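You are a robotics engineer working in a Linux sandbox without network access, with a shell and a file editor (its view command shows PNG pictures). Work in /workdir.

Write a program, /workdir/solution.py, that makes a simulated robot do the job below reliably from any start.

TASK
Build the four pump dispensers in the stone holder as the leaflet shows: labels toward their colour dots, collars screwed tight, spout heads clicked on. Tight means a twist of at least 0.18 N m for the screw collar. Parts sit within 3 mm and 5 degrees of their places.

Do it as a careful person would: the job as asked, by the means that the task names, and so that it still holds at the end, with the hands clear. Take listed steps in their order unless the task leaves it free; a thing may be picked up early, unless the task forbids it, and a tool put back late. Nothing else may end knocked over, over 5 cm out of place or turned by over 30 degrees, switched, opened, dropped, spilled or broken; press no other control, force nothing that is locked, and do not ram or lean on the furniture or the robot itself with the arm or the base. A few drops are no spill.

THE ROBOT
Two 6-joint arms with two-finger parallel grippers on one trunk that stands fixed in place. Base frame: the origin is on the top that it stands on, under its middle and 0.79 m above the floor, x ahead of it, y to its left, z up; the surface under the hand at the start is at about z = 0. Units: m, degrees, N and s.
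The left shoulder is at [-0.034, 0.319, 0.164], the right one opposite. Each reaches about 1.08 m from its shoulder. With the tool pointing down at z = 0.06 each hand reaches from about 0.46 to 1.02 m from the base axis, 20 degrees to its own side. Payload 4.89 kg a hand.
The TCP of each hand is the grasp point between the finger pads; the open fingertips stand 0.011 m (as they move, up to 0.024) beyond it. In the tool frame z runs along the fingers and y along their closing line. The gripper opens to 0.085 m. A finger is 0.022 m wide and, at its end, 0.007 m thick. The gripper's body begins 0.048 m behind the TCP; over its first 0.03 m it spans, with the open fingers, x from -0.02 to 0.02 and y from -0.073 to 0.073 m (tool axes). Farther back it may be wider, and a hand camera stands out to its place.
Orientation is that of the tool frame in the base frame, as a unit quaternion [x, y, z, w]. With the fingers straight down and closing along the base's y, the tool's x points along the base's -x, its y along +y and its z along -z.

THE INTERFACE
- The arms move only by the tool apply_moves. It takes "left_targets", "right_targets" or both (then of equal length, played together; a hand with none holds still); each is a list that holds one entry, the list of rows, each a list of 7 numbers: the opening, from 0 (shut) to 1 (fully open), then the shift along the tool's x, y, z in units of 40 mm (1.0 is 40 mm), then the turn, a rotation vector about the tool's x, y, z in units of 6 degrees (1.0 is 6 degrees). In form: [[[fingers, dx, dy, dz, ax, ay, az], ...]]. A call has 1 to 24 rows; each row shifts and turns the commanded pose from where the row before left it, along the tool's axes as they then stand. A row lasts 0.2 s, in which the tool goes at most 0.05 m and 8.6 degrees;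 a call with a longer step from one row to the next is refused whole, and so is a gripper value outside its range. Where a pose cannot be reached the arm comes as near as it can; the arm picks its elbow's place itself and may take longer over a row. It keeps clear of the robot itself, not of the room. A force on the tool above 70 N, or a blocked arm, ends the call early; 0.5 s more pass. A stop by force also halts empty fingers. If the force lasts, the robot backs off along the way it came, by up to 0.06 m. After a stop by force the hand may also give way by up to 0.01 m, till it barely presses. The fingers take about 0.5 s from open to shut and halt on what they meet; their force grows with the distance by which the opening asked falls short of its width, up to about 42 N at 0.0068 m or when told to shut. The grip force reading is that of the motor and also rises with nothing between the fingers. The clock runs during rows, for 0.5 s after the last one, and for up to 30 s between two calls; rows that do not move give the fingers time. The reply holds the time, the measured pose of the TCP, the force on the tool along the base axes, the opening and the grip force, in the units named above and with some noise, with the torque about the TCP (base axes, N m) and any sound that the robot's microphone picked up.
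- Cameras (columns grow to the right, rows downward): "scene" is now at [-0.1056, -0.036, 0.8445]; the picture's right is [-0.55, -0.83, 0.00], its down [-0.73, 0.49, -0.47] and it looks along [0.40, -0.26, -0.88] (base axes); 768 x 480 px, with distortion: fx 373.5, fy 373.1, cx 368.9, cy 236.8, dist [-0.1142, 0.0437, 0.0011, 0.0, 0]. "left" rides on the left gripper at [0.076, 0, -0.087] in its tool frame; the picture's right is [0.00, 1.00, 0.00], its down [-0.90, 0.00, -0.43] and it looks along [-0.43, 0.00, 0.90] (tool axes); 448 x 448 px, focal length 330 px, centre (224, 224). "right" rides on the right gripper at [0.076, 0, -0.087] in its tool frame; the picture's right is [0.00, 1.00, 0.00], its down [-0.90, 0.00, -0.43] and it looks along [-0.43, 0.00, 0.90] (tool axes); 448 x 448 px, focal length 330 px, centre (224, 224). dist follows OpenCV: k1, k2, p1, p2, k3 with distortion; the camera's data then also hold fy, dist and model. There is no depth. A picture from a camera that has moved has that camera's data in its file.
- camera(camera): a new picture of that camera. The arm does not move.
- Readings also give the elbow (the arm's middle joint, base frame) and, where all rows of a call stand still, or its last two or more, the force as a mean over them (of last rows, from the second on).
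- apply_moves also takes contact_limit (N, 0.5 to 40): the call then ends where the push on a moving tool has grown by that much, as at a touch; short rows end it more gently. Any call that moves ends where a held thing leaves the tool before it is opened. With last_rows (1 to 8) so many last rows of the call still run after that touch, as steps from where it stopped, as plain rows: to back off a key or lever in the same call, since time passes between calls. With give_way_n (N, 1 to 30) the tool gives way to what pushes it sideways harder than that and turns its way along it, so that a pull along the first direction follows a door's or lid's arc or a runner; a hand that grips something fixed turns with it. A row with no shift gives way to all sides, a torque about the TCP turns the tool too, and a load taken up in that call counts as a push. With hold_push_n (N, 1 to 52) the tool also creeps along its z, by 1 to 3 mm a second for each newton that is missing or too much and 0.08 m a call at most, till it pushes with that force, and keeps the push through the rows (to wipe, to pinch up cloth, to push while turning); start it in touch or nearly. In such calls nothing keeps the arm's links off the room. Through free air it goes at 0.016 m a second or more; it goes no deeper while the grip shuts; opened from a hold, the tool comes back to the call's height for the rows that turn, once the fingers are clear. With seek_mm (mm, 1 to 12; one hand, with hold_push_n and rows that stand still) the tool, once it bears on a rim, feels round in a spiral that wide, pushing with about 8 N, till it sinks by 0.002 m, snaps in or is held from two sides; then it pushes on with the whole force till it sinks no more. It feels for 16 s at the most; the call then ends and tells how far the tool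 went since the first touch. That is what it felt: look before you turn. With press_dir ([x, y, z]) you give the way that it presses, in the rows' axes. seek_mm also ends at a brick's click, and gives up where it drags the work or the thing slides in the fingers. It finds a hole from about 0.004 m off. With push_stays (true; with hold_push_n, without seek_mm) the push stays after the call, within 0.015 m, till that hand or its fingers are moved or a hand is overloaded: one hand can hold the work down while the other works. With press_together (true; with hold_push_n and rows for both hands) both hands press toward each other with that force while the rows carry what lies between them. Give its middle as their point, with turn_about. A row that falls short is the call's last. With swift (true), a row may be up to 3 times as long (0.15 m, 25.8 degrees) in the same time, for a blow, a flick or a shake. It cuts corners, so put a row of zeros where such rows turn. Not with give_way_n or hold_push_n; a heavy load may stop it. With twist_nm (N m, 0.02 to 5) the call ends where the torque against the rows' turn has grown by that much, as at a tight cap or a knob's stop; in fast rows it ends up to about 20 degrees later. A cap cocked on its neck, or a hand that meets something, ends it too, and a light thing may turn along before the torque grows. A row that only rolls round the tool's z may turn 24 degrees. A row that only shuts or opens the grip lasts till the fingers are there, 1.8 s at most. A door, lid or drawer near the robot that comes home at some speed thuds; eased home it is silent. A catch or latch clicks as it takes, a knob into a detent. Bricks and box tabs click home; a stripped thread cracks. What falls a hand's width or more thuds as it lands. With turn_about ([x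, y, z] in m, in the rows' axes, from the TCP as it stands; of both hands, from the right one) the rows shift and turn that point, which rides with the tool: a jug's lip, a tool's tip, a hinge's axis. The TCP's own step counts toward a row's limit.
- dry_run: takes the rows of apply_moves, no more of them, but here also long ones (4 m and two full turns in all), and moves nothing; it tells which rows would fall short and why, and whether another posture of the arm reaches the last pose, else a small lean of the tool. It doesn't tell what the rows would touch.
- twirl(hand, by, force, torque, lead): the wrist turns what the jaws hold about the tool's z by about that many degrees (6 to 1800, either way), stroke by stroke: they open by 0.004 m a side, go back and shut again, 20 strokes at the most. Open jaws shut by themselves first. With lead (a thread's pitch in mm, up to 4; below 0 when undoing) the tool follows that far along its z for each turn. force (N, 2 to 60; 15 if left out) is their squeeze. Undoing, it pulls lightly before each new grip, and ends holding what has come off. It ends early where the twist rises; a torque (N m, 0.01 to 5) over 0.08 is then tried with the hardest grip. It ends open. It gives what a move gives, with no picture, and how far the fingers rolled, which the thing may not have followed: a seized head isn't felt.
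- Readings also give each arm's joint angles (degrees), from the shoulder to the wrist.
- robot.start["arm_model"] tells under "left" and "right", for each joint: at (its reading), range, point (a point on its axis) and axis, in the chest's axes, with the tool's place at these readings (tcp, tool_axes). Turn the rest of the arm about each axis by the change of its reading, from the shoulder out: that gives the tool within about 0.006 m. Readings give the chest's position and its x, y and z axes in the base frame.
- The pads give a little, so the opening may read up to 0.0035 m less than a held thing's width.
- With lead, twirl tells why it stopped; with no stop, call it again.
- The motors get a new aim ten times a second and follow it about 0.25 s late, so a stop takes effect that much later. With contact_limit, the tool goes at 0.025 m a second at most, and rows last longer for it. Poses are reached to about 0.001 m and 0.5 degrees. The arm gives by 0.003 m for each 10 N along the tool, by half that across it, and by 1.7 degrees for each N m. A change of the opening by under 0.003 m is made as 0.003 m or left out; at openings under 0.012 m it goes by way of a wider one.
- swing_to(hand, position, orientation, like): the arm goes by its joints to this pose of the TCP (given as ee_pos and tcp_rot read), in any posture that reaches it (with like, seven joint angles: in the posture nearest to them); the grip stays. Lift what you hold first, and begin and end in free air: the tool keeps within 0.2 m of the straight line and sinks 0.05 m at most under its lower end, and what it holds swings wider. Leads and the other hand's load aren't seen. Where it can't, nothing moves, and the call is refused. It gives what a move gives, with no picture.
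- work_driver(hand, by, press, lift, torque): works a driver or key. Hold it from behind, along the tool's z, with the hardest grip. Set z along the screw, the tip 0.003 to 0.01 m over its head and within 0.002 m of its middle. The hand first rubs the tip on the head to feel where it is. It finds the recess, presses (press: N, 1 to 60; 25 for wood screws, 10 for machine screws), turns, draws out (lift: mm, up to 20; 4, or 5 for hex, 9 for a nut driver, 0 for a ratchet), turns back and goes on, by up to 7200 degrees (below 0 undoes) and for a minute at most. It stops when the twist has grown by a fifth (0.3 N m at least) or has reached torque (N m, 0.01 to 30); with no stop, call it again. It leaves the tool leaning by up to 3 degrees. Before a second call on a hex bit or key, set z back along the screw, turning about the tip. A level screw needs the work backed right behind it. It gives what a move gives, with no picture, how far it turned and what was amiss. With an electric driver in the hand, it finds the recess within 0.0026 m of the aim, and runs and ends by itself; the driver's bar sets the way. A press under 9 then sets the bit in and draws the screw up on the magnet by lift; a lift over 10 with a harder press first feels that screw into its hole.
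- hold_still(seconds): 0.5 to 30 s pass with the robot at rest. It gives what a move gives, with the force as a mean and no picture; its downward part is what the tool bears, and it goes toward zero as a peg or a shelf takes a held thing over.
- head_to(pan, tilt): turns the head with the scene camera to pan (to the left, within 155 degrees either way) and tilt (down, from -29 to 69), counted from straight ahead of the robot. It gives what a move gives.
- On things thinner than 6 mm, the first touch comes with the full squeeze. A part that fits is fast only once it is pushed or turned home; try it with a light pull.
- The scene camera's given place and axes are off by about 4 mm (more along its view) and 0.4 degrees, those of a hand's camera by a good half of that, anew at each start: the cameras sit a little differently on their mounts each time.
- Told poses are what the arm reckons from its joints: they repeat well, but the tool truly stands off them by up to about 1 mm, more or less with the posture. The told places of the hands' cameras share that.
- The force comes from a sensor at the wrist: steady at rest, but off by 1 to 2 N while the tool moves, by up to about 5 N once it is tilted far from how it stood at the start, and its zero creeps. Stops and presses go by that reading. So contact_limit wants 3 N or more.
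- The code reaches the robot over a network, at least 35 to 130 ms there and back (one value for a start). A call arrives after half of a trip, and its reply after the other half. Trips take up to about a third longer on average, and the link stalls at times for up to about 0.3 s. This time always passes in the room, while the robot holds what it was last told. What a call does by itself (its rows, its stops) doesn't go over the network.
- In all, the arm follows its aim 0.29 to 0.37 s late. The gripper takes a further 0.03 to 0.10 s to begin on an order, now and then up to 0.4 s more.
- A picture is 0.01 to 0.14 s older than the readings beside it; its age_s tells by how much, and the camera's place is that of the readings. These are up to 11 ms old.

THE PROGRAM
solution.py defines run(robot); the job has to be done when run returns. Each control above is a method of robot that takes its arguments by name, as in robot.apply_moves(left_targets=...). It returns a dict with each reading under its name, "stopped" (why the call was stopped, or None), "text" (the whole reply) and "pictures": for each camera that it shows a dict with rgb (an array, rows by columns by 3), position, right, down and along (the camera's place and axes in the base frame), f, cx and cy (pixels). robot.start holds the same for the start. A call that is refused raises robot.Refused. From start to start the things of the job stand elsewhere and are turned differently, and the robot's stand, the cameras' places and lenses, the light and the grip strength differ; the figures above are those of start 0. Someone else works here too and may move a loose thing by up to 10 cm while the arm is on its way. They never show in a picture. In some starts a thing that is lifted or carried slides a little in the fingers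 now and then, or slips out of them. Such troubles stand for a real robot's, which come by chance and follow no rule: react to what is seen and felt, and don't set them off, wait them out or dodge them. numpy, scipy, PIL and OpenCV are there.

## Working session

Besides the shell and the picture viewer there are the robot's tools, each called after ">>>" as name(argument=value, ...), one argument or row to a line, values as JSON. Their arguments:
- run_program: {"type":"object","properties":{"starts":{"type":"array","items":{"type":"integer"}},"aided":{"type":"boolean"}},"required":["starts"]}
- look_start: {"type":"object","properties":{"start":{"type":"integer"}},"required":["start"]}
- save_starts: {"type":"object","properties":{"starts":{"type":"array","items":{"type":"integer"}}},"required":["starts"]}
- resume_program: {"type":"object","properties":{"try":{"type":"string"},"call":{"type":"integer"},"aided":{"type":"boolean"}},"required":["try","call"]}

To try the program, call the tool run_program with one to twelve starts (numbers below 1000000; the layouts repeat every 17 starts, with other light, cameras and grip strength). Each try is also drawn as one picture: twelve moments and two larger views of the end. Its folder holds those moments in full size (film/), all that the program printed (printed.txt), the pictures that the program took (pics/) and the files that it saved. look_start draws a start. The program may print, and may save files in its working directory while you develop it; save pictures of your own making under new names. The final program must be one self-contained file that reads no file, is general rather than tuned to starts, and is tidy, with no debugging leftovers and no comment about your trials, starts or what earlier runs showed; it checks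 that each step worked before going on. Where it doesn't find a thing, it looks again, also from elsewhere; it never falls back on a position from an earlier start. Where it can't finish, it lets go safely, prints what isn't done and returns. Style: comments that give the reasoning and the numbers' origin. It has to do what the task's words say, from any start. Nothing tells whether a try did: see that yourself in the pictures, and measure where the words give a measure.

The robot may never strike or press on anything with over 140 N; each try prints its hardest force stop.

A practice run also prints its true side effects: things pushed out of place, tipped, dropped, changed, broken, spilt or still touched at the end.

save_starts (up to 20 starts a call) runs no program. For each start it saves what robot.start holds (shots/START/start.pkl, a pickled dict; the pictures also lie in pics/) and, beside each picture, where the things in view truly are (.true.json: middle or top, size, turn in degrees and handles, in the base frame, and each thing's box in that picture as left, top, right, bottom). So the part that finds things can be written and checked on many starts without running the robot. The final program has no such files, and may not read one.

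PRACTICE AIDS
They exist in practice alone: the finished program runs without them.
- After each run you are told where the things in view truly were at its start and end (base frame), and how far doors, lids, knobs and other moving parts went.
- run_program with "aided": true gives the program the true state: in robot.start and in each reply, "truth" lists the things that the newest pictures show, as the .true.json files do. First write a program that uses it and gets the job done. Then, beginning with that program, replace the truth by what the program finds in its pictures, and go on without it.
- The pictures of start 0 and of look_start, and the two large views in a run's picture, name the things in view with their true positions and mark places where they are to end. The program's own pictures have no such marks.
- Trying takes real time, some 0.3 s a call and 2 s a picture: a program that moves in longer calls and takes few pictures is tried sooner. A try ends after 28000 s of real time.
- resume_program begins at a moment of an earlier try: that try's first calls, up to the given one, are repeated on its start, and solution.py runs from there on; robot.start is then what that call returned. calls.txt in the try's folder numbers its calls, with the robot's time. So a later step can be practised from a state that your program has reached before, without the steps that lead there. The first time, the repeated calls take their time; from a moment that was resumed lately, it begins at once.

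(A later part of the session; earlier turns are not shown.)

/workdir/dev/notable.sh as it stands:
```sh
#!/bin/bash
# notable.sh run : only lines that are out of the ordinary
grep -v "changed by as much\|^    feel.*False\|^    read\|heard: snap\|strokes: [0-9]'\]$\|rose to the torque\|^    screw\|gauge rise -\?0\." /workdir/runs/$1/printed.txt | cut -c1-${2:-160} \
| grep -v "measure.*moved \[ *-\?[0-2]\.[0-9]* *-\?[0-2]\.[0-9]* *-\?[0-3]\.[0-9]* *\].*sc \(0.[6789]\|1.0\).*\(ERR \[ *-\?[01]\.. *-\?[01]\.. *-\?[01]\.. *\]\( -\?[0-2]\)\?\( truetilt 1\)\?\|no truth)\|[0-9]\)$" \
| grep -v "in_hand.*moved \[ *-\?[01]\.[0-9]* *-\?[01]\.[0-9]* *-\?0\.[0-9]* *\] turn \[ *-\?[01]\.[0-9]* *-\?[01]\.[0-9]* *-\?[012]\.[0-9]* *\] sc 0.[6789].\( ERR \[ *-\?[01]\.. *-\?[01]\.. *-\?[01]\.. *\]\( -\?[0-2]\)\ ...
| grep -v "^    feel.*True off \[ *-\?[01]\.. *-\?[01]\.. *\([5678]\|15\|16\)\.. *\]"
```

View /workdir/tmp/s.png

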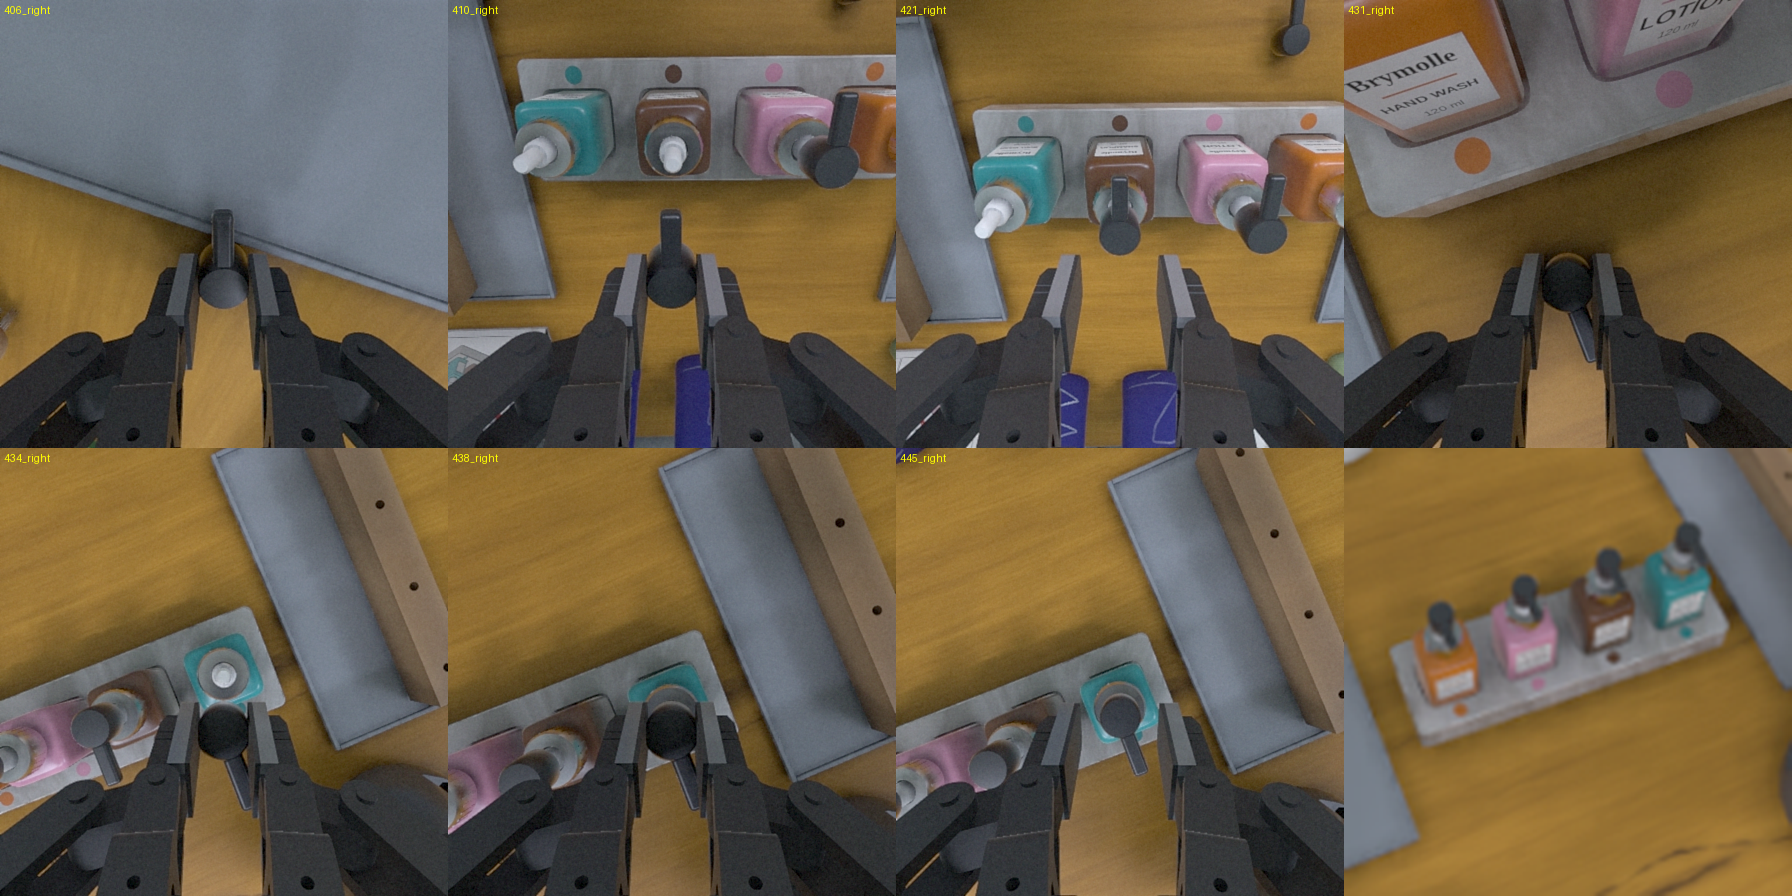

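```bash
cd /workdir && dev/notable.sh 045_start136 | head -60
```

```text
cameras {'left': (np.float64(0.97), array([ 0.5, -1.3, -3.5])), 'right': (np.float64(0.88), array([-1.1,  0. , -4.4]))}
  search holder pic[0, 1, 2, 3, 4] 9s 
      holder [ 336.4 -215.1    0. ] y167 sc 0.61
  search bottle pic[0, 1, 2, 3, 4] 11s 
      bottle [429.3  -6.4   7.4] y1 sc 0.72
      bottle [349.8  69.4   6.1] y94 sc 0.70
      bottle [315.2  -9.4   6.1] y-18 sc 0.71
      bottle [426.8  72.1   6. ] y3 sc 0.59
  search pump pic[0, 1, 2, 3, 4] 2s 
      pump [ 337.4 -494.1    8.8] y0 sc 0.82
      pump [ 270.9 -493.4    9.2] y0 sc 0.83
      pump [ 204.8 -493.3    8.9] y0 sc 0.78
      pump [ 403.7 -494.4    8.1] y0 sc 0.69
  search collar pic[0, 1, 2, 3, 4] 3s 
      collar [ 402.6 -435.3    7.7] y0 sc 0.83
      collar [ 140.5 -526.9    0. ] y0 sc 0.82
      collar [ 241.  -429.1    6.9] y0 sc 0.82
      collar [ 300.  -449.3    7. ] y0 sc 0.79
  search head pic[0, 1, 2, 3, 4] 11s 
      head [ 215.7 -109.6    0.2] y-140 sc 0.78
      head [255.8  -7.4   7.3] y-123 sc 0.80
      head [294.5 123.8   0.3] y-21 sc 0.79
      head [192.7  56.8   6.1] y156 sc 0.77
    dots holder [ 335.6 -214.6    0. ] y-13  [[171, 114, 31], [139, 99, 114], [127, 94, 68], [38, 140, 136]]
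PICK #18 t70 left bottle [315.2  -9.4   6.1] y-108 heading 72 lean 0 cost 18 -> 3 bottle [ 435.2 -236.7   10. ] y-13 cpu 44 real 159
PICK #38 t110 left bottle [426.8  72.1   6. ] y-87 heading 93 lean 0 cost 16 -> 2 bottle [ 368.8 -221.6   10. ] y-13 cpu 48 real 268
PICK #57 t148 left bottle [349.8  69.4   6.1] y-86 heading 94 lean 0 cost 2 -> 1 bottle [ 302.6 -207.    10. ] y-13 cpu 53 real 371
PICK #77 t188 left bottle [429.3  -6.4   7.4] y-89 heading 91 lean 0 cost 20 -> 0 bottle [ 236.1 -192.2   10. ] y-13 cpu 57 real 470
PICK #97 t228 right pump [ 337.4 -494.1    8.8] y0 heading 140 lean 0 cost 0 -> 3 pump [ 435.4 -236.    33. ] y68 cpu 62 real 570
    in_hand pic29 moved [ 2.   0.7 -0.1] turn [-1.3 -0.5  0. ] sc 0.70
PICK #117 t273 right pump [ 403.7 -494.4    8.1] y0 heading 150 lean 0 cost 0 -> 2 pump [ 369.  -221.5   33. ] y38 cpu 68 real 662
PICK #136 t310 right pump [ 270.9 -493.4    9.2] y0 heading 120 lean 15 cost 12 -> 1 pump [ 302.5 -207.    33. ] y78 cpu 74 real 757
    measure pic[40] bottle moved [-1.3 -0.8  0. ] 0 sc 0.55
PICK #155 t347 right pump [ 204.8 -493.3    8.9] y0 heading 130 lean 25 cost 20 -> 0 pump [ 236.1 -192.5   33. ] y78 cpu 78 real 840
PICK #175 t384 right collar [ 402.6 -435.3    7.7] y0 heading 120 lean 0 cost 1 -> 3 collar [ 435.4 -236.    91. ] y98 cpu 82 real 938
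PICK #195 t421 left collar [ 241.  -429.1    6.9] y0 heading 220 lean 15 cost 14 -> 2 collar [ 369.  -221.5   91. ] y-92 cpu 85 real 1033
    in_hand pic55 moved [-0.2  0.3  2.3] turn [-0.2 -0.4 -0. ] sc 0.85
    feel #214 t465 True off [ 0.3 -0.4 18. ] f [0.5 0.  2.3] w 29.7
PICK #217 t468 left collar [ 300.  -449.3    7. ] y0 heading 250 lean 15 cost 15 -> 1 collar [ 302.5 -207.    91. ] y-132 cpu 90 real 1156
    in_hand pic60 moved [-0.3  0.3  2.1] turn [-0.1 -0.1 -0. ] sc 0.88
    feel #234 t502 True off [-0.   0.3 20.7] f [0.2 0.4 1. ] w 30.4
PICK #237 t505 right collar [ 140.5 -526.9    0. ] y0 heading 120 lean 35 cost 43 -> 0 collar [ 236.1 -192.5   91. ] y78 cpu 94 real 1255
    feel #247 t532 True off [-0.3 -0.2  4.3] f [-1.  -1.3  2.4] w 46.5
    in_hand pic64 moved [-0.5  0.6  0. ] turn [-0.1 -2.1 -0.1] sc 0.77
    feel #256 t548 True off [-0.7 -0.  21.3] f [ 0.  -0.1 -2.1] w 28.3
TIGHTEN #259 t551 0
TIGHTEN #269 t669 1
TIGHTEN #280 t786 2
TIGHTEN #291 t903 3
PICK #302 t1018 right head [294.5 123.8   0.3] y-21 heading 225 lean 0 cost 16 -> 3 head [ 435.4 -236.   122.5] y-12 cpu 105 real 2536
    feel #309 t1036 True off [-0.3  0.   4.3] f [-0.3  0.6  1.7] w 36.1
    in_hand pic73 moved [-0.2 -0.3 -0.1] turn [-0.1  2.2  1.1] sc 0.74
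PICK #325 t1059 right head [192.7  56.8   6.1] y156 heading 246 lean 0 cost 2 -> 2 head [ 369.  -221.5  122.5] y-12 cpu 115 real 2677
    in_hand pic79 moved [ 0.   0.2 -0. ] turn [-0.2  2.6 -2. ] sc 0.70
PICK #349 t1105 right head [255.8  -7.4   7.3] y-123 heading 147 lean 0 cost 3 -> 1 head [ 302.5 -207.   122.5] y-12 cpu 124 real 2808
    feel #369 t1144 True off [ 0.2  0.4 14.7] f [-0.4  0.4 -0.3] w 20.0
PICK #373 t1149 right head [ 215.7 -109.6    0.2] y-140 heading 130 lean 0 cost 3 -> 0 head [ 236.1 -192.5  122.5] y-12 cpu 134 real 2954
All four dispensers are built.
END #399 t1204 cpu 142 real 3097
```

```bash
cd /workdir && md5sum solution.py runs/046_start142/solution.py runs/046_start144/solution.py && python3 -m py_compile solution.py && echo compiles; grep -n "^import\|^from" solution.py; echo "-- file/debug refs"; grep -n -i "open(\|pickle\|\.load(\|imwrite\|\.save(\|truth\|aided\|debug\|trace\|TODO" solution.py; echo "-- trial refs"; grep -n -i "start [0-9]\|trial\|earlier run\|practice\|layout" solution.py; echo "-- torque"; grep -n -i "0\.18\|TIGHT" solution.py | head -20; echo "-- prints in the final version's runs"; for d in runs/*; do if cmp -s $d/solution.py solution.py; then echo "== $d"; cat $d/printed.txt; fi; done
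```

```text
08d26a4c684cdbb917ff3745d5bb12df  solution.py
08d26a4c684cdbb917ff3745d5bb12df  runs/046_start142/solution.py
08d26a4c684cdbb917ff3745d5bb12df  runs/046_start144/solution.py
compiles
9:import copy
10:import functools
12:import cv2
13:import numpy as np
14:from scipy.ndimage import maximum_filter, minimum_filter
15:from scipy.optimize import linear_sum_assignment
16:from scipy.spatial.transform import Rotation
-- file/debug refs
2080:    def keep_at(self, step, todo):
2084:            if not todo() or failures == 5:
-- trial refs
-- torque
1262:        self.tight = [False] * len(POCKET_X)
1283:                 if len(parts) == STEPS.index(kind) and (kind != "head" or self.tight[k])]
1625:TWIST = 0.3    # N m: well over the 0.18 asked, as the wrist reads it to about 0.05
1890:    def tighten(self, pocket):
1910:        self.tight[pocket] = resists and collar.p[2] < home.p[2] + 0.0025
1911:        if resists and not self.tight[pocket]:   # cocked on its thread: off with it, for a new start
1918:        if not self.tight[pocket]:
2005:        about 0.18 m around a part, and the right arm's shoulder housing 0.23 m around its base."""
2008:        parts = [t for t in self.loose if t.kind in later and (within(t.p, 0.18) or within(SHOULDER, 0.23))]
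2093:    def untight(self):
2094:        return [k for k, parts in enumerate(self.built) if "collar" in parts and not self.tight[k]]
2107:            self.keep_at(lambda: self.tighten(self.untight()[0]), self.untight)
2123:        undone += [f"the collar in place {k + 1} is not tight" for k in self.untight()]
-- prints in the final version's runs
== runs/044_start130
All four dispensers are built.
== runs/044_start131
All four dispensers are built.
== runs/044_start132
All four dispensers are built.
== runs/044_start134
Trouble: a head is not where it was.
All four dispensers are built.
== runs/044_start135
All four dispensers are built.
== runs/044_start136
Trouble: the fingers met something beside a collar.
All four dispensers are built.
== runs/044_start137
Trouble: a collar slipped out of the fingers.
Trouble: a head slipped out of the fingers.
Trouble: a head slipped out of the fingers.
Trouble: a head slipped out of the fingers.
All four dispensers are built.
== runs/044_start138
Trouble: the fingers did not close on a pump.
All four dispensers are built.
== runs/044_start139
All four dispensers are built.
== runs/044_start141
All four dispensers are built.
== runs/044_start143
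All four dispensers are built.
== runs/044_start157
Trouble: a bottle's label is not to be seen.
All four dispensers are built.
== runs/046_start142
All four dispensers are built.
== runs/046_start144
All four dispensers are built.
```

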